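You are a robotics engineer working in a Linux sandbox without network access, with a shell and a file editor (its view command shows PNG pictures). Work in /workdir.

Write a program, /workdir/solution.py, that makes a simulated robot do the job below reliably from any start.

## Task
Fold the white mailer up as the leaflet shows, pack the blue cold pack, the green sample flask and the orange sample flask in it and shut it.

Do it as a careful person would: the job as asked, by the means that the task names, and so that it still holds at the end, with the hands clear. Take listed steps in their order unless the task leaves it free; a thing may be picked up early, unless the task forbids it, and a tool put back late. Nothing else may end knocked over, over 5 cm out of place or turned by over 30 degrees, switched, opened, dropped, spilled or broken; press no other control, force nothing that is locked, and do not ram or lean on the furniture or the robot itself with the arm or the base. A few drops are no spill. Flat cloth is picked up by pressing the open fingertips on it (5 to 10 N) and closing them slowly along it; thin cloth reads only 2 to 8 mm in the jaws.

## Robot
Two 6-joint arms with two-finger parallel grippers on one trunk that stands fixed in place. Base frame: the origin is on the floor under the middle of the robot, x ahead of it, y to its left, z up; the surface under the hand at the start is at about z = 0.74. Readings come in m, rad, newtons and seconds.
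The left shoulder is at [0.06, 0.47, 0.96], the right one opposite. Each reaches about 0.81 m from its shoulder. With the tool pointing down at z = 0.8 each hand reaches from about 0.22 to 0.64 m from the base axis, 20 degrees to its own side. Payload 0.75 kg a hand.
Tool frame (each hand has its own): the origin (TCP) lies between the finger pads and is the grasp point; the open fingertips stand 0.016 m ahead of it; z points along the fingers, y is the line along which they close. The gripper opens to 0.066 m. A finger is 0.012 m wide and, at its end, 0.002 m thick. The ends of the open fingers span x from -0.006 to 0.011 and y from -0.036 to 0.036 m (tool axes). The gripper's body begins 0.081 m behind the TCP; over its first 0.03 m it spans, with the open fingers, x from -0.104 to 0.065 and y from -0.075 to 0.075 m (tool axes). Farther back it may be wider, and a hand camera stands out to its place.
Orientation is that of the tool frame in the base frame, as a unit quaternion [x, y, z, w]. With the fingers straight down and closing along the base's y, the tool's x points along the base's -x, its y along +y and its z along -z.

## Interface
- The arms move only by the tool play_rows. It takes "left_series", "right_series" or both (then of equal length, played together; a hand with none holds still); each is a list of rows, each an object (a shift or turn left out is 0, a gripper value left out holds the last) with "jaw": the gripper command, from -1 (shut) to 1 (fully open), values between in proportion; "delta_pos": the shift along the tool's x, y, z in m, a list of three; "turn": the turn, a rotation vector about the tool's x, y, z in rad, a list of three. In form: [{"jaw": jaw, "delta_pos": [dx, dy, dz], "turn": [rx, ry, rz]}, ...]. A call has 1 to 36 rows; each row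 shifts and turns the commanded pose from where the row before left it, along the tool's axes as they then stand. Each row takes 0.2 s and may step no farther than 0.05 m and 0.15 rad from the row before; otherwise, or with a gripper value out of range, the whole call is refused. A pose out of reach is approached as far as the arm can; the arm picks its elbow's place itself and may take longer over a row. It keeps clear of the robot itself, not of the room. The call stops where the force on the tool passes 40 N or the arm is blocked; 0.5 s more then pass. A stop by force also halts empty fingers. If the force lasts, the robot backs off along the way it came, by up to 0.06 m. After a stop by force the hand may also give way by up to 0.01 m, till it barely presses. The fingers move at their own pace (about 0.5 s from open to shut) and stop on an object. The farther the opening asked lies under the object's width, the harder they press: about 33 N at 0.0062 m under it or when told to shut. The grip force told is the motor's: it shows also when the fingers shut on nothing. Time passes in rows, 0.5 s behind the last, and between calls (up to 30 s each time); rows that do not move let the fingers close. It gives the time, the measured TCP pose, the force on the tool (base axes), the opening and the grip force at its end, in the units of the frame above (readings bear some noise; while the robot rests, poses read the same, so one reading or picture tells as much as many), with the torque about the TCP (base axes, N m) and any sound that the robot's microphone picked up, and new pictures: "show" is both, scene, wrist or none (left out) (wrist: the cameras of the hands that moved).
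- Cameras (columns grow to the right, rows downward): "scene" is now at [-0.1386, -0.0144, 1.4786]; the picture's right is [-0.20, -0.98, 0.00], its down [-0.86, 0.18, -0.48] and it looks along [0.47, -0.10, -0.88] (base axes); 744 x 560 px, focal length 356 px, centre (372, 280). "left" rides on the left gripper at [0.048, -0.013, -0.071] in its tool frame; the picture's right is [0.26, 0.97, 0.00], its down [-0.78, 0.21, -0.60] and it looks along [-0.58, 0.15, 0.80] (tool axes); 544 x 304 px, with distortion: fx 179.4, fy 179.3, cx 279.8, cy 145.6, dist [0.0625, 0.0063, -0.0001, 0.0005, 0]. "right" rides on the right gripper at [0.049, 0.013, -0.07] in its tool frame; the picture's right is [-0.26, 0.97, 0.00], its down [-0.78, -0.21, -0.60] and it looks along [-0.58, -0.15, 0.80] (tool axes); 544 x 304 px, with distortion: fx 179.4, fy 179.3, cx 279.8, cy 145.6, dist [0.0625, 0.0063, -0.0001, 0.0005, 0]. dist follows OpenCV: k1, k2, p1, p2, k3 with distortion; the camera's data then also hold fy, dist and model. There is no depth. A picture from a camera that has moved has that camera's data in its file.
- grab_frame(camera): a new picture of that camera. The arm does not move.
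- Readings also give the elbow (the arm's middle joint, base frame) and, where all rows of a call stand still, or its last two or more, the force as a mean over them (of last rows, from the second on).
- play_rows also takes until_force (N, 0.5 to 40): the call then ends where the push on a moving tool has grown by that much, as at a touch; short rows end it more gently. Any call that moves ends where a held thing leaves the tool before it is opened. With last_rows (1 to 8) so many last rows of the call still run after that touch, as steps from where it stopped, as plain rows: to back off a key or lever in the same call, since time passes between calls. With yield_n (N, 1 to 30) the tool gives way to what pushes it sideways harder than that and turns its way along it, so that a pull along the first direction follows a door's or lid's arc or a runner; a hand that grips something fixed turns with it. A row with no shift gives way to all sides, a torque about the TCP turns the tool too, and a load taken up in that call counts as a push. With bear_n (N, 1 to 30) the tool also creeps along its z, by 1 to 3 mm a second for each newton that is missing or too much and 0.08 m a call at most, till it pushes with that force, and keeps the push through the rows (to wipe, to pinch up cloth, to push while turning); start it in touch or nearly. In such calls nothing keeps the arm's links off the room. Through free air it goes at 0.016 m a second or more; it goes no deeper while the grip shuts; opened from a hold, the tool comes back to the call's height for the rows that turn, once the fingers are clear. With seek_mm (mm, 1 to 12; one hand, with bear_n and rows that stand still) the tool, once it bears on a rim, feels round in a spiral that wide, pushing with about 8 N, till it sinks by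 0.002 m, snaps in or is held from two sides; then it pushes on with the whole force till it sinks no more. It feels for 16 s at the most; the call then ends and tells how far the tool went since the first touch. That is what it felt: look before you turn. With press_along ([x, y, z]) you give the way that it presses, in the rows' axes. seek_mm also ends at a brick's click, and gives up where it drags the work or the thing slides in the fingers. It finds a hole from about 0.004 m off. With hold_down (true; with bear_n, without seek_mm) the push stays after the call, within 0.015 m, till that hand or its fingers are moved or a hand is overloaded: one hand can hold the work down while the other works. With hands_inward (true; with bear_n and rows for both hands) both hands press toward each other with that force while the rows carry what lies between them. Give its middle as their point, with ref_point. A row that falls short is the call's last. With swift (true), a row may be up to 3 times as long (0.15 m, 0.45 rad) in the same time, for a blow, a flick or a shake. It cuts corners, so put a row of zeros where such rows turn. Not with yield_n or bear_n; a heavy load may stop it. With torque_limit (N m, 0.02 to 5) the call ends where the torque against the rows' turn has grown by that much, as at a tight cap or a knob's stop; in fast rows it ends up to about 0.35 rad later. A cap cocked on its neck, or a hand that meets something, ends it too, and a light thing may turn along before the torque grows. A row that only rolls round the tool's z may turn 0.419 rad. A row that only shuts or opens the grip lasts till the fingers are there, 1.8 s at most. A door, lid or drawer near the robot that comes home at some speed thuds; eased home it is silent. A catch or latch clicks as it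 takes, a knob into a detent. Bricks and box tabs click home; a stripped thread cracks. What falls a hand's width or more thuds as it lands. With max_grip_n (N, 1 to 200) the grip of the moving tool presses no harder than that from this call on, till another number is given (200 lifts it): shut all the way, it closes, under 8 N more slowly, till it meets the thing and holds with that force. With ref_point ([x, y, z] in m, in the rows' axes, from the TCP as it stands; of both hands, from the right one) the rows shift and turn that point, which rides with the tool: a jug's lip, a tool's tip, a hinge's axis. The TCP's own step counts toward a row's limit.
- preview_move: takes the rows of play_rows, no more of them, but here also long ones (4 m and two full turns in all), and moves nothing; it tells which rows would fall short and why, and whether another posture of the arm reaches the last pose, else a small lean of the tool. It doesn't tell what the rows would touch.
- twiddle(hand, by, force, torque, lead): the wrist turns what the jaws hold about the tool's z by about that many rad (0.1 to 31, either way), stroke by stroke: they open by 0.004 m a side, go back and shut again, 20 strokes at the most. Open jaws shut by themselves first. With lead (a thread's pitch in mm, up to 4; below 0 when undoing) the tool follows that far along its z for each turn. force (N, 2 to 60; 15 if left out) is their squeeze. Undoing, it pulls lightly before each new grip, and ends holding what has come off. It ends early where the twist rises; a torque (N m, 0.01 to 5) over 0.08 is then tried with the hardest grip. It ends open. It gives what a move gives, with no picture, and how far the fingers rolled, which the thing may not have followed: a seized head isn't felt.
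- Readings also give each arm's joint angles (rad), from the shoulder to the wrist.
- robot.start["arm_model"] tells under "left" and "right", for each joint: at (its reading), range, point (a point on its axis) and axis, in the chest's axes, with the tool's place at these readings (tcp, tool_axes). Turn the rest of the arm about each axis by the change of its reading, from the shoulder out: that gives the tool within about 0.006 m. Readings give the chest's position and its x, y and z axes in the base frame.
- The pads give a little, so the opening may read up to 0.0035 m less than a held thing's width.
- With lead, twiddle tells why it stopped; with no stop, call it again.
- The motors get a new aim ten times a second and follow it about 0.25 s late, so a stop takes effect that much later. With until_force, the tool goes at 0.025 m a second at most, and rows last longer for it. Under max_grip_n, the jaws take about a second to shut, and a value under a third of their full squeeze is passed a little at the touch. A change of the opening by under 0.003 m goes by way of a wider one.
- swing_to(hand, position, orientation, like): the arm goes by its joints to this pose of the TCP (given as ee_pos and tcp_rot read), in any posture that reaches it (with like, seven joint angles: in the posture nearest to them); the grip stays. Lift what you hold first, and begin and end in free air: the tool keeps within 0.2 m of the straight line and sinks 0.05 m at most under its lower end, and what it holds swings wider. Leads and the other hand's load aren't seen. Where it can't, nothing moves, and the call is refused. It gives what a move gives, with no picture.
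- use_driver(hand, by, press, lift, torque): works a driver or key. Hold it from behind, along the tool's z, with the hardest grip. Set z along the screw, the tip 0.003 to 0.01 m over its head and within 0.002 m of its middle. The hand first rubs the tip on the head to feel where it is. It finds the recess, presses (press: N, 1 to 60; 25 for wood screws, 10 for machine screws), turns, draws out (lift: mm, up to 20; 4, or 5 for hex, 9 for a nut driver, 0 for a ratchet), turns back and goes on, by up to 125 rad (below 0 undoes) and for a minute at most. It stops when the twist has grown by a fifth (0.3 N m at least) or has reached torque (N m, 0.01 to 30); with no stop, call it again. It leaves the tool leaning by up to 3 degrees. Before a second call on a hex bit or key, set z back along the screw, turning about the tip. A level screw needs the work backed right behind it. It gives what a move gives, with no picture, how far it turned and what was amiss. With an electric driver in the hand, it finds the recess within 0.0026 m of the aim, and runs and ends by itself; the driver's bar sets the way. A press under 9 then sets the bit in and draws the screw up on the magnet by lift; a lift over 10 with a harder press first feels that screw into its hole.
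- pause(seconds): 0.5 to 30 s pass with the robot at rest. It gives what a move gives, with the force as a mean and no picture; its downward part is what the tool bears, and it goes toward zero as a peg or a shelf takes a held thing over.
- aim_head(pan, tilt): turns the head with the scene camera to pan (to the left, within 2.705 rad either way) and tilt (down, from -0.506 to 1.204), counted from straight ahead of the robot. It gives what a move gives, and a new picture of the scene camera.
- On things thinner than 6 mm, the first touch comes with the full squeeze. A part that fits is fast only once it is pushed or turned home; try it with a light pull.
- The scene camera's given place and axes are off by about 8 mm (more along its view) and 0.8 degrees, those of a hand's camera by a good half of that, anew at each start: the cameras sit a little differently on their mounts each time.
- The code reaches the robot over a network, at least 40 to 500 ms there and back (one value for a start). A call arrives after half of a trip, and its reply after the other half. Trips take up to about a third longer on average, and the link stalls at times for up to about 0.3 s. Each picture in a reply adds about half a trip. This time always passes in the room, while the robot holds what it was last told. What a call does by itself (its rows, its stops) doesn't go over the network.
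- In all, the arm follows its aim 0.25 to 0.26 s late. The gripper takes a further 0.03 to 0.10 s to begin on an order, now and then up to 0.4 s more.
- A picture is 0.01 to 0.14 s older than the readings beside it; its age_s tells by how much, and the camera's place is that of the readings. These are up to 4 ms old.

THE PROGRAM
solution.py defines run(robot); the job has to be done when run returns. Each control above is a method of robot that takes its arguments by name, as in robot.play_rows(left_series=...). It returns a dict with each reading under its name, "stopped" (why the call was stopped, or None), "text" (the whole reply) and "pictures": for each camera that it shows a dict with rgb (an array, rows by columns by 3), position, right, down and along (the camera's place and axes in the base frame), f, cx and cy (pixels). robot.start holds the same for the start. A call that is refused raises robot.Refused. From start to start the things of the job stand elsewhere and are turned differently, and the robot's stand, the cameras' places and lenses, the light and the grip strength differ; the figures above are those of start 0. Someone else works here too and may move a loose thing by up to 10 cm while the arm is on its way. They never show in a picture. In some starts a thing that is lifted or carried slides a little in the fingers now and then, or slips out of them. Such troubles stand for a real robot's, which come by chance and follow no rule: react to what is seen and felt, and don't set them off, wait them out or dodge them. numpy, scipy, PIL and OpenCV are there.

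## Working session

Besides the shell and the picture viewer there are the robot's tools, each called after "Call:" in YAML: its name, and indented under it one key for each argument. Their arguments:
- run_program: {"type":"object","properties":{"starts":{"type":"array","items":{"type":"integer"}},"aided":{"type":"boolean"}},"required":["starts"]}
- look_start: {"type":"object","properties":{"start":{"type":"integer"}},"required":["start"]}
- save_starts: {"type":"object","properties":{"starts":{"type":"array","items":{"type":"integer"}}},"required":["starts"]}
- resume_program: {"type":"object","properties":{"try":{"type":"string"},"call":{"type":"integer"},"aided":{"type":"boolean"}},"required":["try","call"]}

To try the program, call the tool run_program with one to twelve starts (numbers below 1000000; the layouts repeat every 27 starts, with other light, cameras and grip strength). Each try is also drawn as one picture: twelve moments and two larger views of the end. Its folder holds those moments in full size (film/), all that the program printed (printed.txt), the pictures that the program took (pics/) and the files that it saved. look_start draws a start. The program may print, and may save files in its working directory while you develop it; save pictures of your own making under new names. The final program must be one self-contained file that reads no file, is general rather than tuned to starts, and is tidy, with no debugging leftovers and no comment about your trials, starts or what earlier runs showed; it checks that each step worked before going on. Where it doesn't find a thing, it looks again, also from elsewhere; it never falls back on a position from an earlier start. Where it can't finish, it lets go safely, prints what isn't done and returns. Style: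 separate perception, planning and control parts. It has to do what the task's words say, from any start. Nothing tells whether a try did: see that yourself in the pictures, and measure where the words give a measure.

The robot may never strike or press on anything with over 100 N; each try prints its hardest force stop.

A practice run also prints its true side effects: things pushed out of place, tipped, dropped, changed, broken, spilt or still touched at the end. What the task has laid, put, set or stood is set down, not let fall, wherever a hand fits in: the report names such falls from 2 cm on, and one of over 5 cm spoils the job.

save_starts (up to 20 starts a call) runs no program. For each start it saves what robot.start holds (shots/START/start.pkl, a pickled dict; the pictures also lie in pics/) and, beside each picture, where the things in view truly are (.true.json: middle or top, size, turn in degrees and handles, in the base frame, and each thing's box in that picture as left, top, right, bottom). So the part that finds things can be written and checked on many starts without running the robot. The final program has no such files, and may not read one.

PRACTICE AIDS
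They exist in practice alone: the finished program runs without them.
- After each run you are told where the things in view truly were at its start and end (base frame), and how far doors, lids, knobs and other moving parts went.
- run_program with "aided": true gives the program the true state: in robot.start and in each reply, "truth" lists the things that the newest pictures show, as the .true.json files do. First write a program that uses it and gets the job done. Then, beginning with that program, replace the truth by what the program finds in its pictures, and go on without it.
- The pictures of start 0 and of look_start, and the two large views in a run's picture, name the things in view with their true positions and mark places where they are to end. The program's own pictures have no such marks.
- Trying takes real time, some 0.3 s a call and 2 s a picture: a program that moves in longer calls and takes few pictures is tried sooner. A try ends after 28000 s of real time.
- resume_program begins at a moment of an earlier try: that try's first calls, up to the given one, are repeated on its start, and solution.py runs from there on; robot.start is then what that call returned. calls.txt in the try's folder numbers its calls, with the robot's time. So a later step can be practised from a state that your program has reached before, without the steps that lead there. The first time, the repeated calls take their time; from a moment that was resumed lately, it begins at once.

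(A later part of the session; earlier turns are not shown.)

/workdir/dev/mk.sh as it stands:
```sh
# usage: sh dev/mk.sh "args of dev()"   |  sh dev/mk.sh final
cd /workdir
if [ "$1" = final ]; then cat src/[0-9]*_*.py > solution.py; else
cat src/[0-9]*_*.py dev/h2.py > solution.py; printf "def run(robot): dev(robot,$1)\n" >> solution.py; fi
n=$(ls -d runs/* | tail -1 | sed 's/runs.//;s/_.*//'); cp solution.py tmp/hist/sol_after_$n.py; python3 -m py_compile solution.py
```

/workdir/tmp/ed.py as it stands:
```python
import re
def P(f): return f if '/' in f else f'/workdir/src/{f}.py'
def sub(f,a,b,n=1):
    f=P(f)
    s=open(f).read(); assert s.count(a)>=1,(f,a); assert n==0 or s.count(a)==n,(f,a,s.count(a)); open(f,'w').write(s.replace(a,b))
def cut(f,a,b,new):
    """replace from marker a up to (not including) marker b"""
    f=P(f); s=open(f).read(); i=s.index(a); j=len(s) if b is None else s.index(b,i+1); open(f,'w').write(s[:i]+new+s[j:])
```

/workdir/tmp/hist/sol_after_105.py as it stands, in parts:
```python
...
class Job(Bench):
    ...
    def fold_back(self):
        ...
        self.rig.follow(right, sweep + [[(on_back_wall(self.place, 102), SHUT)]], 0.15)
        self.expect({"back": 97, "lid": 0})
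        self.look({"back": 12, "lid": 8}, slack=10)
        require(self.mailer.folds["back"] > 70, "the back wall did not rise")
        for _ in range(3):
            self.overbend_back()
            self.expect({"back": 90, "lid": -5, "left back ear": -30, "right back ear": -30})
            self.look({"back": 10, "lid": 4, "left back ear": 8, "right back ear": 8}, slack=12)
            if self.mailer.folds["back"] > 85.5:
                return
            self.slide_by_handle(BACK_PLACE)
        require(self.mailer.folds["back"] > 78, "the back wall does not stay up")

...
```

```bash
cd /workdir && cat src/6_job.py | sed -n 420,890p
```

```text
            self.mailer = held
        self.overbend_back()
        self.expect({"back": 90, "lid": -5, "left back ear": -30, "right back ear": -30})
        self.look({"back": 10, "lid": 4, "left back ear": 8, "right back ear": 8}, slack=12)
        require(self.mailer.folds["back"] > 84.5, "the back wall does not stay up")

    def overbend_back(self):
        """Press the back wall far down over the floor, since its crease springs back by a third."""
        right, place = self.right, self.place
        self.rig.follow(right, [[(on_back_wall(place, fold), SHUT) for fold in (115, 128, 142)]], 0.15)
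        for _ in range(10):
            more = np.clip(0.85 * (25 - right.force[2]), -12, 16) * right.goal[:3, 2]
            right.bear(right.push + more, rows=2).wait(2)
            self.rig.act()
            if right.tip[2] < TABLE + 25 * MM:
                break
        right.bear(NONE, rows=2)
        self.rig.follow(right, [[(on_back_wall(place, fold), SHUT) for fold in (128, 110, 90, 75)]], 0.15)

    def fold_front(self):
        left, right = self.left, self.right
        if self.mailer.folds["front"] > 25:
            return self.take_front()
        self.take_handle()
        self.travel(right, over(self.place, 40, -240, 190, 60), OPEN)
        self.slide_by_handle(FRONT_PLACE)
        place = self.place
        above, *way_in = way_to_front(place)
        self.travel(right, over(place, -80, -170, 200, 90, 20), OPEN)
        left.line(tipped(FRONT_PLACE, 59, 25) @ handle_grip(FRONT_PLACE), 0.08)
        self.rig.follow(right, [[(above, OPEN)]], 0.15)
        self.check_grip(left)
        self.rig.follow(right, [[(pose, OPEN) for pose in way_in]], 0.15)
        self.loose = [*HANDLE_FOLDS, "back", "front"]
        self.pinch(right.wait(1, 33), "the front panel")
        for start, end in itertools.pairwise([(30, 25), (45, 18), (65, 10), (92, 0)]):
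            for fold, tip in between(start, end, 4):
                right.line(front_grip(place, fold, tip))
                left.line(tipped(FRONT_PLACE, 59, tip) @ handle_grip(FRONT_PLACE))
                keep_in_step(left, right)
            self.rig.act()
        self.expect({"front": 90})
        left.bear(-4 * Z)
        self.rig.act()
        right.wait(1, SHUT).line(front_grip(place, 92, lean=20), rows=6)
        self.rig.act(max_grip_n=4)
        self.pinch(right, "the front panel")
        self.let_go(left, 0.045)
        self.settle_front()

    def settle_front(self, slack=10):
        self.right.bear(-8 * Z, rows=2)
        self.rig.act()
        self.expect({"front": 90})
        self.look({"front": 5, "back": 6, "left inner": 15}, slack)
        self.check_grip(self.right)
        require(self.mailer.folds["front"] > 78, "the front wall does not stand")
        self.right.holds = FRONT_WALL

    def take_front(self):
        """Pinch the front wall, which has sprung back, and hold it upright again."""
        right = self.right
        if right.holds == FRONT_WALL:
            return
        if self.place[0] < FRONT_PLACE[0] - 0.025:
            self.draw_along((FRONT_PLACE[0], *self.place[1:]), ON_RIGHT_END)
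            self.let_go(right)
        self.look({"front": 20})
        grip = sprung_front_grip(self.place, self.mailer.folds["front"])
        self.travel(right, shifted(grip, -0.06 * grip[:3, 2]), OPEN)
        self.rig.follow(right, [[(grip, OPEN)], [(grip, 24)]], 0.08, rows=2)
        right.line(shifted(grip, (front_grip(self.place, 92, lean=20) - grip)[2, 3] * Z), jaw=SHUT, rows=4)
        self.pinch(right, "the front panel")
        self.settle_front(slack=20)

    def fold_ears(self, side):
        arm = self.arms[side]
        for stroke in EAR_STROKES[side]:
            start, strokes = ear_stroke(self.place, SIDES[side], *stroke)
            self.travel(arm, start, SHUT)
            self.rig.follow(arm, strokes)
            self.expect({f"{side} {'back' if stroke[0] > 0 else 'front'} ear": 75})

    def check_ears(self, side):
        ears = of_side(side, {"front ear": 25, "back ear": 25})
        self.look({**ears, "back": 6, f"{side} inner": 12})
        require(min(self.mailer.folds[ear] for ear in ears) > 40, f"a {side} ear is not folded in")

    def is_rolled(self, side):
        return self.mailer.folds[f"{side} top"] + self.mailer.folds[f"{side} inner"] > 75

    def roll_wall(self, side):
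        """Roll a raised side wall over its ears and down. A finger that catches on its crease is lifted."""
        arm, sign = self.arms[side], SIDES[side]
        if self.is_rolled(side) and self.mailer.folds[f"{side} outer"] > 75:
            return self.travel(arm, *wall_strokes(self.place, sign, WALL_STRADDLING)[0][0])
        self.rig.clicks = 0
        if self.is_rolled(side):
            rolling = wall_strokes(self.place, sign, WALL_ROLLING_AGAIN)
            self.travel(arm, *rolling[0][0])
        else:
            rolling = wall_strokes(self.place, sign, WALL_TIPPING[side] + WALL_ROLLING)
        for stroke in rolling + wall_strokes(self.place, sign, WALL_LOWERING):
            self.rig.follow(arm, [stroke], 0.06)
            for _ in range(4):
                if arm.goal[2, 3] > TABLE + 0.085 and arm.miss() > 10 * MM:
                    arm.shift(5 * MM * Z)
                    self.rig.act()
            if arm.tip[2] > max(carry(arm.goal, TIP)[2] + 11 * MM, TABLE + 70 * MM):
                # The outer finger has come down on top of the wall: it steps off outward.
                arm.shift(15 * MM * Z).shift(axis(self.place, 7 * MM * sign * Y), rows=2).shift(-15 * MM * Z, rows=2)
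                self.rig.act()
            require(arm.miss() < 18 * MM, f"the {side} wall does not roll over")
        self.expect(of_side(side, {"outer": 90, "top": 75, "inner": 85, "front ear": 90, "back ear": 90}))
        self.look({"back": 4})

    def lock_wall(self, side):
        """Squeeze a rolled wall shut and draw its inner panel down till the tabs click into the floor."""
        arm, sign, rig = self.arms[side], SIDES[side], self.rig
        rig.follow(arm, wall_strokes(self.place, sign, WALL_SEATING), 0.05)
        stroke, squeezes = 22 * MM * Z, [13, 17, 21, 25]
        arm.wait(4, SHUT)
        rig.act(max_grip_n=5)
        for ease in (4, 4, 4, 6, 3, 4):
            if rig.clicks > 1:
                break
            if arm.width > 10.5 and squeezes:
                # The tabs have stuck on the floor short of their slots: lift them a little.
                arm.wait(1, SHUT).shift(stroke, speed=0.02)
                rig.act(max_grip_n=squeezes.pop(0))
                arm.wait(1, SHUT)
            else:
                arm.wait(2, 18).shift(stroke, speed=0.04)
                rig.act()
                arm.wait(4, SHUT)
            arm.shift(-stroke, speed=0.015)
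            rig.act(max_grip_n=ease)
        arm.wait(2, 45).shift(0.09 * Z)
        rig.act(max_grip_n=FULL_GRIP)
        self.expect(of_side(side, FINISHED_WALL))
        self.check_wall(side)
        for v in (88.5, 86, 83.5):
            ridge = over(self.place, -5, sign * v, 77, 180)
            arm.line(shifted(ridge, 23 * MM * Z), jaw=SHUT).line(shifted(ridge, 9 * MM * Z), 0.05)
            rig.move(within=2)
            rig.press(arm.line(ridge, 0.03), 24)
            arm.bear(NONE).shift(0.03 * Z)
        rig.act()
        self.check_wall(side)
        require(rig.clicks, f"the {side} wall's tabs have not clicked home")

    def check_wall(self, side):
        self.look(of_side(side, {"outer": 12, "top": 12, "inner": 12}))
        require(self.mailer.folds[f"{side} outer"] > 78, f"the {side} wall has sprung back")
        self.expect(of_side(side, FINISHED_WALL))

    def fold_left_wall(self):
        self.take_front()
        self.loose = ["front", "back", *of_side("left", FINISHED_WALL)]
        self.lean_front(0)
        self.rig.act()
        if self.is_rolled("left"):
            self.slide_by_front(LEFT_WALL_PLACE)
        else:
            self.raise_left_wall()
        self.trim_front()
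        self.roll_wall("left")
        self.lock_wall("left")

    def lean_front(self, degrees):
        """Queue the right hand's move to hold the front wall leaning out by so much, and the mailer down."""
        right, crease = self.right, axis(self.place, Y)
        lean = -np.degrees(gap(front_grip(self.place, 92, lean=20), right.goal)[3:] @ crease)
        right.line(about(spot(self.place, -59, 0, 1.5), crease, lean - degrees) @ right.goal, push=-8 * Z, rows=3)

    def trim_front(self):
        """Lean the front wall out just enough for a side wall to pass. Any more would lift its ear too high."""
        lean = 3
        self.expect({"front": 87})
        for _ in range(4):
            self.lean_front(lean)
            self.rig.act()
            self.look({"front": 4})
            too_steep = self.mailer.folds["front"] - 86.5
            if abs(too_steep) < 2:
                return
            lean += np.clip(too_steep, -3, 2)

    def raise_left_wall(self):
        """Fold the ears in and raise the wall; the front wall leans out meanwhile to lift its ear clear."""
        left = self.left
        if self.mailer.folds["left outer"] < 30:
            self.slide_by_front(FRONT_PLACE)
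            self.fold_ears("left")
            self.travel(left, *wall_strokes(self.place, 1, WALL_APPROACH)[0][0])
            self.check_ears("left")
            raising = wall_strokes(self.place, 1, WALL_APPROACH[1:] + WALL_RAISING + WALL_RAISED["left"])
        else:
            raising = wall_strokes(self.place, 1, WALL_RAISING[1:] + WALL_RAISED["left"])
            self.travel(left, *raising[0][0])
        self.lean_front(11)
        self.rig.follow(left, raising)
        self.lean_front(0)
        self.rig.act()
        self.expect(of_side("left", {"outer": 68, "top": 4, "inner": 22}))
        self.look(of_side("left", {"outer": 12, "top": 6, "inner": 15}))
        require(self.mailer.folds["left outer"] > 50, "the left wall did not rise")
        self.slide_by_front(LEFT_WALL_PLACE, left)
        self.draw_back_upright()

    def draw_back_upright(self):
        """Draw the back wall upright. While it leans out, its ear stands too high for a wall to roll over it."""
        for further in (0, 4, 10):
            self.rig.follow(self.left, back_righting(self.place, further))
            self.expect({"back": 87})
            self.look({"back": 5, "left outer": 12})
            if self.mailer.folds["back"] > 84.5:
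                return

    def slide_by_front(self, to, *along):
        """Slide the mailer by its front wall, while the other hand may go along with it."""
        right, push = self.right, self.right.push
        for _ in range(2):
            if close_to(self.place, to, 20, 6):
                return
            motion = moved(self.place, to)
            right.bear(0.4 * push)
            for arm in (right, *along):
                arm.wait(1 - len(arm.rows)).line(motion @ arm.goal, 0.06)
            right.bear(push)
            self.rig.act()
            self.check_grip(right)
            self.expect(place=to)
            self.look(slack=12)

    def take_wall(self, side):
        """Grip a finished side wall from above."""
        arm = self.arms[side]
        if arm.holds != f"the {side} wall":
            self.travel(arm, wall_grip(self.place, SIDES[side], 105), 40)
            self.look()
            arm.line(wall_grip(self.place, SIDES[side], 95)).line(wall_grip(self.place, SIDES[side]), 0.08)
            self.rig.move(within=3)
            self.pinch(arm, f"the {side} wall", 5, 14, force=20)

    def slide_by_wall(self, side, to, push=NONE):
        arm, grip = self.arms[side], wall_grip(to, SIDES[side])
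        arm.shift(3 * MM * Z, push=NONE).line(shifted(grip, 3 * MM * Z), 0.09).line(grip, push=push)
        self.rig.act()
        self.check_grip(arm, 5, 14)
        self.expect(place=to)
        self.look(slack=10)
        require(close_to(self.place, to, 20, 8), "the box has slipped in the fingers")

    def fold_right_wall(self):
        left, right = self.left, self.right
        self.take_wall("left")
        self.loose = list(of_side("right", FINISHED_WALL))
        if right.holds:
            self.let_go(right)
            self.travel(right, shifted(right.goal, 0.03 * Z - 0.1 * Y))
        if self.is_rolled("right"):
            self.slide_by_wall("left", RIGHT_WALL_PLACE, -5 * Z)
        else:
            self.raise_right_wall()
        self.roll_wall("right")
        self.lock_wall("right")
        self.expect({"front": 84, "back": 86.5})
        self.let_go(left, 0.07)
        self.rest(left)

    def raise_right_wall(self):
        """Fold the ears in and raise the wall; the left hand tips the box to let the fingers under it."""
        left, right = self.left, self.right
        if self.mailer.folds["right outer"] < 30:
            self.slide_by_wall("left", RIGHT_EARS_PLACE, -5 * Z)
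            self.fold_ears("right")
            self.travel(right, *wall_strokes(RIGHT_WALL_PLACE, -1, WALL_APPROACH)[0][0])
            self.slide_by_wall("left", RIGHT_WALL_PLACE)
            self.check_ears("right")
            level = left.goal
            left.line(about(spot(RIGHT_WALL_PLACE, 0, 95, 0), axis(RIGHT_WALL_PLACE, X), -8) @ level, rows=3)
            self.rig.act()
            self.rig.follow(right, wall_strokes(self.place, -1, WALL_APPROACH[1:]), 0.1)
            left.line(level, push=-5 * Z, rows=4)
            raising = wall_strokes(self.place, -1, WALL_RAISING + WALL_RAISED["right"])
        else:
            self.slide_by_wall("left", RIGHT_WALL_PLACE, -5 * Z)
            raising = wall_strokes(self.place, -1, WALL_RAISING[1:] + WALL_RAISED["right"])
            self.travel(right, *raising[0][0])
        self.rig.follow(right, raising)
        self.expect(of_side("right", {"outer": 82, "top": 3, "inner": 3}))
        self.look(of_side("right", {"outer": 12, "top": 12, "inner": 12}))
        require(self.mailer.folds["right outer"] > 60, "the right wall did not rise")

    def bring_box(self, to):
        self.look()
        if not close_to(self.place, to, 20, 8):
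            self.take_wall("right")
            self.slide_by_wall("right", to)
            self.let_go(self.right, 0.08)

    def pack(self, item):
        box_place, v, base = BERTHS[item]
        self.loose = ["lid"]
        self.bring_box(box_place)
        if item in self.handled and self.is_packed(item):
            return
        self.pick_up(item)
        try:
            self.set_in(item, v, base)
        except Trouble:
            self.put_down(item)
            raise
        require(self.is_packed(item), f"{item.name} is not in the box")

    def pick_up(self, item):
        right, near = self.right, None
        for tries in range(4):
            place = self.drag(item, PICKING[item], lambda place: self.space(right, OPEN).grasp(place) is not None, near)
            heading = self.space(right, OPEN).grasp(place)
            above = spying(hand_pose([*place[:2], TABLE + item.height], heading), GRASP_SPYING)
            near, as_expected = self.confirm(right, item, place, above, tries)
            if as_expected:
                break
        require(as_expected, f"{item.name} is not where it seemed to be")
        grip = hand_pose([*near[:2], TABLE + 5 * MM], heading + wrap(near[2] - heading, 180))
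        right.line(shifted(grip, 23 * MM * Z))
        self.rig.move(within=2)
        right.line(grip, 0.06)
        self.rig.act()
        self.handled.append(item)
        self.pinch(right, item, item.width / MM - 6, item.width / MM + 4, force=15)

    def set_in(self, item, v, base):
        """Carry the held item low to the box, lift it over the wall and lower it till it lies."""
        right, width = self.right, item.width / MM
        self.look()
        beside = np.copysign(165, carry(inverse(self.mailer.pose()), right.tip)[1])
        right.shift(0.036 * Z, speed=0.05)
        self.travel(right, over(self.place, -12, beside, 42, 180))
        self.check_grip(right, width - 6, width + 4)
        self.look()
        right.line(over(self.place, -12, beside, 104, 180), 0.1).line(over(self.place, -2, v, 104, 180), 0.1)
        self.rig.move(within=2)
        self.check_grip(right, width - 6, width + 4)
        self.rig.lower(right, over(self.place, 1, v, base + 3, 180))
        self.check_grip(right, width - 6, width + 4)
        require(right.tip[2] < TABLE + 50 * MM, f"{item.name} does not go into the box")
        right.wait(2, width + 6).line(over(self.place, 1, v, 110, 180), 0.1)
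        right.holds = None
        self.rig.act(max_grip_n=FULL_GRIP)

    def put_down(self, item):
        """Lay an item that is still in the fingers back on the table."""
        right = self.right
        right.drop_rows()
        if right.width > item.width / MM / 2:
            down = hand_pose([*PICKING[item], TABLE + 4 * MM], 130)
            self.travel(right, shifted(down, 0.06 * Z))
            self.rig.lower(right, down)

    def is_packed(self, item):
        self.travel(self.right, over(self.place, -5, 20, 125, 180), OPEN)
        return shows_in_box(self.rig.view("right"), self.palettes["right"], item, self.mailer)

    def fold_wings(self):
        """Each wing is creased while the other hand holds the lid."""
        self.loose = ["lid", "left wing", "right wing"]
        self.bring_box(LID_PLACE)
        for arm, other in itertools.permutations(self.arms.values()):
            if self.mailer.folds[f"{arm.hand} wing"] < 80:
                self.take_lid(other)
                if arm.holds:
                    self.let_go(arm, 0.09)
                self.crease_wing(arm)
        for arm in self.arms.values():
            if arm.holds:
                self.let_go(arm, 0.09)

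    def take_lid(self, arm):
        grip = lid_grip(self.mailer, arm.hand)
        self.travel(arm, shifted(grip, -0.085 * grip[:3, 2]), 50)
        self.look({"lid": 4})
        self.rig.follow(arm, [[(lid_grip(self.mailer, arm.hand), 50)]], 0.1)
        self.pinch(arm, "the lid", 1, 10)

    def crease_wing(self, arm):
        """Sweep a wing round and pinch it flat against the lid, from where it springs back to a right angle."""
        sign, wing = SIDES[arm.hand], f"{arm.hand} wing"
        self.travel(arm, shifted(beside_lid(self.mailer, sign, *WING_SWEEP[0][0]), 0.02 * Z), SHUT)
        self.look({"lid": 3})
        for stroke in wing_strokes(self.mailer, sign, WING_SWEEP):
            self.rig.follow(arm, [stroke])
            if arm.miss() > 10 * MM:
                arm.shift(0.7 * (carry(arm.goal, TIP) - arm.tip))
                self.rig.act()
        self.rig.follow(arm, wing_strokes(self.mailer, sign, WING_CREASE), 0.04)
        require(4.5 < arm.width < 12, f"the {wing} has slipped off the finger")
        self.rig.follow(arm, wing_strokes(self.mailer, sign, WING_RELEASE), 0.06)
        self.expect({wing: 94})
        arm.shift(0.04 * sign * Y)
        self.rig.move()
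        self.look({"lid": 3, wing: 12})
        require(self.mailer.folds[wing] > 80, f"the {wing} has sprung back")

    def shut(self):
        left, right = self.left, self.right
        self.loose = ["lid", "flap"]
        if self.mailer.folds["lid"] < 62:
            self.tuck_flap()
        else:
            self.travel(right, shifted(tucking(self.mailer)[1][0][0][0], 0.04 * Z), OPEN)
        self.expect({"lid": 91, "flap": 88, "left wing": 92, "right wing": 92})
        self.rig.follow(right, tucking(self.mailer)[1], 0.06, rows=2)
        for force in (12, 19, 26):
            self.rig.press(right, force)
            home = right.tip[2] < TABLE + 85 * MM
            if home:
                break
        right.bear(NONE).shift(0.06 * Z, speed=0.03)
        self.rig.act()
        self.rest(left, right)
        self.look({"lid": 15, "flap": 15})
        require(home and self.mailer.folds["lid"] > 84, "the lid does not go home")

    def tuck_flap(self):
        """Swing the lid down with its flap inside the front wall, while the left hand holds the box."""
        left, right = self.left, self.right
        self.travel(left, on_left_wall(self.place, 110), OPEN)
        self.look({"lid": 4, "flap": 6})
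        left.line(on_left_wall(self.place, 86), 0.05)
        self.rig.move(within=2)
        self.rig.press(left.line(on_left_wall(self.place, 77), 0.03).bear(-8 * Z), 18)
        if self.mailer.folds["flap"] < 45:
            self.crease_flap()
        strokes = tucking(self.mailer)[0]
        self.travel(right, shifted(strokes[0][0][0], 0.03 * Z), OPEN)
        for stroke in strokes:
            self.rig.follow(right, [stroke], 0.06, rows=2)
            require(right.miss() < 20 * MM, "the lid catches on the box")
        left.bear(NONE).shift(0.05 * Z + 0.04 * Y)

    def crease_flap(self):
        right, mailer = self.right, self.mailer
        first = mailer.folds["flap"]
        self.travel(right, shifted(flap_grip(mailer, first), axis(self.place, -0.13 * Y)), 50)
        self.rig.follow(right, [[(flap_grip(mailer, first), 50)]], 0.15)
        self.pinch(right, "the flap")
        for start, end in itertools.pairwise(np.linspace(first, 112, 4)):
            for fold in between(start, end, 4):
                force = np.interp(fold, (0, 20, 110), (0, 1.2, 3))
                right.line(flap_grip(mailer, fold), push=force * axis(self.place, X))
            self.rig.act()
        for fold in between(112, 58, 4):
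            right.line(flap_grip(mailer, fold), push=NONE)
        self.rig.act()
        self.check_grip(right)
        right.wait(1, 30).line(flap_grip(mailer, 58, 85))
        right.holds = None
        self.rig.act()
        self.expect({"flap": 58})
        self.look({"lid": 3, "flap": 5})


def run(robot):
    Job(robot).run()
```

```bash
cd /workdir && python3 - <<'E'
import sys
sys.path.insert(0,'tmp')
from ed import *
sub('6_job','''            if self.mailer.folds["back"] > 84.5:
                return''','''            if self.mailer.folds["back"] > 85.5:
                return''')
E
sh dev/mk.sh final; cp solution.py tmp/final_v2.py; awk 'length>120' solution.py | wc -l; wc solution.py; python3 -m pyflakes solution.py 2>&1 | head; cat src/0_head.py src/1_model.py
```

```text
0
  2404  13400 114176 solution.py
python3.13: No module named pyflakes
"""Fold the white mailer, pack the cold pack and both flasks into it, and shut it.

Parts: geometry, the mailer's model, perception, kinematics, control, planning, and the job.
Lengths are metres and angles of creases and turns are degrees. Poses are 4 x 4 matrices.
The mailer's own frame lies on the table under the middle of its floor: u points to the
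lid, v to the left and w up.
"""
import itertools
import re

import cv2
import numpy as np
from scipy import ndimage, optimize, spatial
from scipy.spatial.transform import Rotation

TABLE = 0.74
HANDS = ("left", "right")
MM = 0.001


class Trouble(Exception):
    """A step of the job that could not be done."""


def require(condition, complaint):
    if not condition:
        raise Trouble(complaint)


# ----------------------------------------------------------------------------------------
# Geometry
# ----------------------------------------------------------------------------------------

X, Y, Z = np.eye(3)
NONE = np.zeros(3)


def unit(v):
    v = np.asarray(v, float)
    return v / np.linalg.norm(v, axis=-1, keepdims=True)


def cos_sin(degrees):
    return np.array([np.cos(np.radians(degrees)), np.sin(np.radians(degrees))])


def bearing(way):
    return np.degrees(np.arctan2(way[1], way[0]))


def between(start, end, count):
    """So many even steps after start, up to end."""
    return np.linspace(start, end, count + 1)[1:]


def blend(at, table):
    """The values between the rows of a table, where its first column reads at."""
    first, *columns = np.transpose(table)
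    return [np.interp(at, first, column) for column in columns]


def from_rotvec(v):
    return cv2.Rodrigues(np.asarray(v, float))[0]


def to_rotvec(matrix):
    return Rotation.from_matrix(matrix).as_rotvec()


def turn(axis, degrees):
    return from_rotvec(np.asarray(axis, float) * np.radians(degrees))


def frame(position=(0, 0, 0), rotation=np.eye(3)):
    pose = np.eye(4)
    pose[:3, :3], pose[:3, 3] = rotation, position
    return pose


def inverse(pose):
    return frame(-pose[:3, :3].T @ pose[:3, 3], pose[:3, :3].T)


def carry(pose, points):
    return np.asarray(points, float) @ pose[:3, :3].T + pose[:3, 3]


def shifted(pose, by):
    return frame(pose[:3, 3] + by, pose[:3, :3])


def nudged(pose, step):
    """The pose shifted by step[:3] and turned about its own origin by step[3:]."""
    return frame(pose[:3, 3] + step[:3], from_rotvec(step[3:]) @ pose[:3, :3])


def about(point, axis, degrees):
    """The motion that turns about an axis through a point."""
    rotation = turn(axis, degrees)
    return frame(point - rotation @ point, rotation)


def gap(start, end):
    """The step that nudges start to end."""
    return np.r_[end[:3, 3] - start[:3, 3], to_rotvec(end[:3, :3] @ start[:3, :3].T)]


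def on_table(place):
    """The pose of a place (x, y, yaw) on the table."""
    return frame([place[0], place[1], TABLE], turn(Z, place[2]))


def wrap(degrees, period=360):
    return (degrees + period / 2) % period - period / 2


def close_to(place, other, mm, degrees):
    return np.hypot(*np.subtract(place, other)[:2]) < mm * MM and abs(wrap(place[2] - other[2])) < degrees


# ----------------------------------------------------------------------------------------
# The mailer's model
# ----------------------------------------------------------------------------------------

CARD = 3 * MM

# The left half of the flat blank's outline as (u, v) in mm; None marks a slit between panels.
HALF_OUTLINE = [
    (316.5, 0), (316.5, 58), (314, 68), (308, 74), (299, 76.5), (249, 77.5), (249, 82), (241, 82),
    (220, 146.5), (185, 146.5), (172, 141), (160, 132), (150, 121), (143, 110), (138, 97), (136, 82), None,
    (131, 90), (131, 121), (117, 144.5), (66, 144.5), None,
    (60, 150), (60, 168), (56.5, 170), (56, 175), (53, 248.5),
    (-53, 248.5), (-56, 175), (-56.5, 170), (-60, 168), (-60, 150), None,
    (-66, 144.5), (-117, 144.5), (-131, 121), (-131, 90), (-134, 90), (-134, 15)]


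def flat_polygon():
    half = np.array([corner for corner in HALF_OUTLINE if corner]) * MM
    return np.vstack([half, half[::-1] * [1, -1]])


def flat_edges(spacing=4):
    """Points along the flat blank's upper rim, with the rim's outward normals."""
    points, normals = [], []
    for start, end in zip(HALF_OUTLINE, HALF_OUTLINE[1:]):
        if start is None or end is None or np.hypot(*np.subtract(end, start)) < 6:
            continue
        along = np.subtract(end, start)
        count = int(max(1, np.hypot(*along) // spacing))
        for share in (np.arange(count) + 0.5) / count:
            u, v = start + share * along
            for side in (1, -1):
                points.append([u * MM, side * v * MM, CARD - 0.2 * MM])
                normals.append(unit([along[1], -side * along[0], 0]))
    return np.array(points), np.array(normals)


def mirrored(corners):
    return corners + [(u, -v) for u, v in corners[::-1]]


def lay_out_panels():
    """Each panel's parent, its outline in the flat blank, and the way it extends from its crease.

    An outline begins and ends on the panel's crease. Parents come before their children.
    """
    panels = {"floor": (None, mirrored([(-59, 93), (59, 93)]), None),
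              "front": ("floor", mirrored([(-59, 90), (-134, 90)]), -X),
              "back": ("floor", mirrored([(59, 90), (134, 90)]), X),
              "lid": ("back", mirrored([(134, 82), (249, 82)]), X),
              "flap": ("lid", mirrored([(249, 77.5), (299, 76.5), (308, 74), (314, 68), (316.5, 58)]), X)}
    ear = [(62, 90), (62, 141), (66, 144.5), (117, 144.5), (131, 121), (131, 90)]
    wing = [(136, 82), (138, 97), (143, 110), (150, 121), (160, 132), (172, 141), (185, 146.5), (220, 146.5), (241, 82)]
    for side, sign in SIDES.items():
        for name, parent, outline in (
                ("front ear", "front", [(-u, v) for u, v in ear]), ("back ear", "back", ear), ("wing", "lid", wing),
                ("outer", "floor", [(-60, 93), (-60, 168), (60, 168), (60, 93)]),
                ("top", side + " outer", [(-56.5, 168), (-56, 175), (56, 175), (56.5, 168)]),
                ("inner", side + " top", [(-56, 175), (-53, 248.5), (53, 248.5), (56, 175)])):
            panels[f"{side} {name}"] = (parent, [(u, sign * v) for u, v in outline], sign * Y)
    return {name: (parent, np.array(outline) * MM, way) for name, (parent, outline, way) in panels.items()}


SIDES = {"left": 1, "right": -1}
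PANELS = lay_out_panels()


def outward_normals(outline):
    normals = unit(np.roll(outline, -1, 0) - outline)[:, ::-1] * [1, -1]
    return normals * np.sign(((outline - outline.mean(0)) * normals).sum(1))[:, None]


NORMALS = {panel: outward_normals(outline) for panel, (_, outline, _) in PANELS.items()}


def beyond_outline(panel, points):
    """How far points of the flat blank lie outside a panel's outline."""
    return (points[:, :2] @ NORMALS[panel].T - (PANELS[panel][1] * NORMALS[panel]).sum(1)).max(1)


def rim_points(panel, spacing=6 * MM):
    """Points along a panel's outline in the flat blank, with the outline's outward normals."""
    outline, points, normals = PANELS[panel][1], [], []
    for start, end, normal in zip(outline, np.roll(outline, -1, 0), NORMALS[panel]):
        count = int(np.linalg.norm(end - start) // spacing)
        points += [[*(start + (i + 0.5) / count * (end - start)), CARD / 2] for i in range(count)]
        normals += [[*normal, 0]] * count
    return np.array(points), np.array(normals)


RIMS = {panel: rim_points(panel) for panel in PANELS}


class Mailer:
    """The mailer's state: its place (x, y, yaw) on the table and how far each panel is folded up.

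    The floor's own fold tells how far the blank has tipped backward about its back crease.
    """

    def __init__(self, place, folds=()):
        self.place = np.array(place, float)
        self.folds = {**dict.fromkeys(PANELS, 0.0), **dict(folds)}
        self._poses = {"floor": on_table(self.place) @ about(59 * MM * X, Y, self.folds["floor"])}

    def with_folds(self, folds):
        return Mailer(self.place, {**self.folds, **folds})

    def at(self, place):
        return Mailer(place, self.folds)

    def pose(self, panel="floor"):
        """The pose that carries a panel's points from the flat blank to where they are."""
        if panel not in self._poses:
            parent, outline, way = PANELS[panel]
            crease = about(np.r_[outline[0], CARD / 2], np.array([way[1], -way[0], 0]), self.folds[panel])
            self._poses[panel] = self.pose(parent) @ crease
        return self._poses[panel]

    def corners(self, panel):
        outline = PANELS[panel][1]
        return carry(self.pose(panel), np.c_[outline, np.full(len(outline), CARD / 2)])

    def point(self, u, v, w=0, panel="floor"):
        """Where a point of a panel is, given in mm in the flat blank."""
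        return carry(self.pose(panel), np.array([u, v, w]) * MM)

    def distance(self, panel, points):
        """About how far points are from a panel; negative inside it."""
        local = carry(inverse(self.pose(panel)), points)
        beside, above = beyond_outline(panel, local), abs(local[:, 2] - CARD / 2) - CARD / 2
        return np.hypot(np.maximum(beside, 0), np.maximum(above, 0)) + np.minimum(np.maximum(beside, above), 0)

    def first_hits(self, eye, points):
        """Per point, how far along the ray from the eye to it a panel is first met: 1 is at the point."""
        nearest = np.full(len(points), np.inf)
        for panel in PANELS:
            to_panel = inverse(self.pose(panel))
            start = carry(to_panel, eye)
            rays = carry(to_panel, points) - start
            share = (CARD / 2 - start[2]) / (rays[:, 2] + 1e-12)
            hit = (share > 0) & (beyond_outline(panel, start + share[:, None] * rays) < 0)
            nearest = np.where(hit, np.minimum(nearest, share), nearest)
        return nearest


class Item:
    """A flat thing to pack: its sizes in mm, its hue and the least share of it that shows that hue.

    A place (x, y, yaw) of it gives its middle and the way of its length, toward the cap.
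    """

    def __init__(self, name, length, width, height, cap, hue, least_colour):
        self.name, self.hue, self.least_colour = name, hue, least_colour
        self.length, self.width, self.height, self.cap = length * MM, width * MM, height * MM, cap * MM

    def __str__(self):
        return self.name

    def bodies(self, place, base=0.0):
        end = self.length / 2
        blocks = [(-end, end - self.cap, self.width / 2), (end - self.cap, end, self.cap / 2)]
        return [carry(on_table(place), [[x, y, base + z] for x in (start, stop) for y in (-side, side)
                                        for z in (2 * MM, self.height - MM)]) for start, stop, side in blocks if side]


COLD_PACK = Item("the blue cold pack", 90, 55, 17, 0, (-0.86, 0.50), 0.6)
GREEN_FLASK = Item("the green sample flask", 82, 45, 18, 16, (-0.74, -0.67), 0.1)
ORANGE_FLASK = Item("the orange sample flask", 82, 45, 18, 16, (0.68, -0.73), 0.1)
ITEMS = (COLD_PACK, GREEN_FLASK, ORANGE_FLASK)
```

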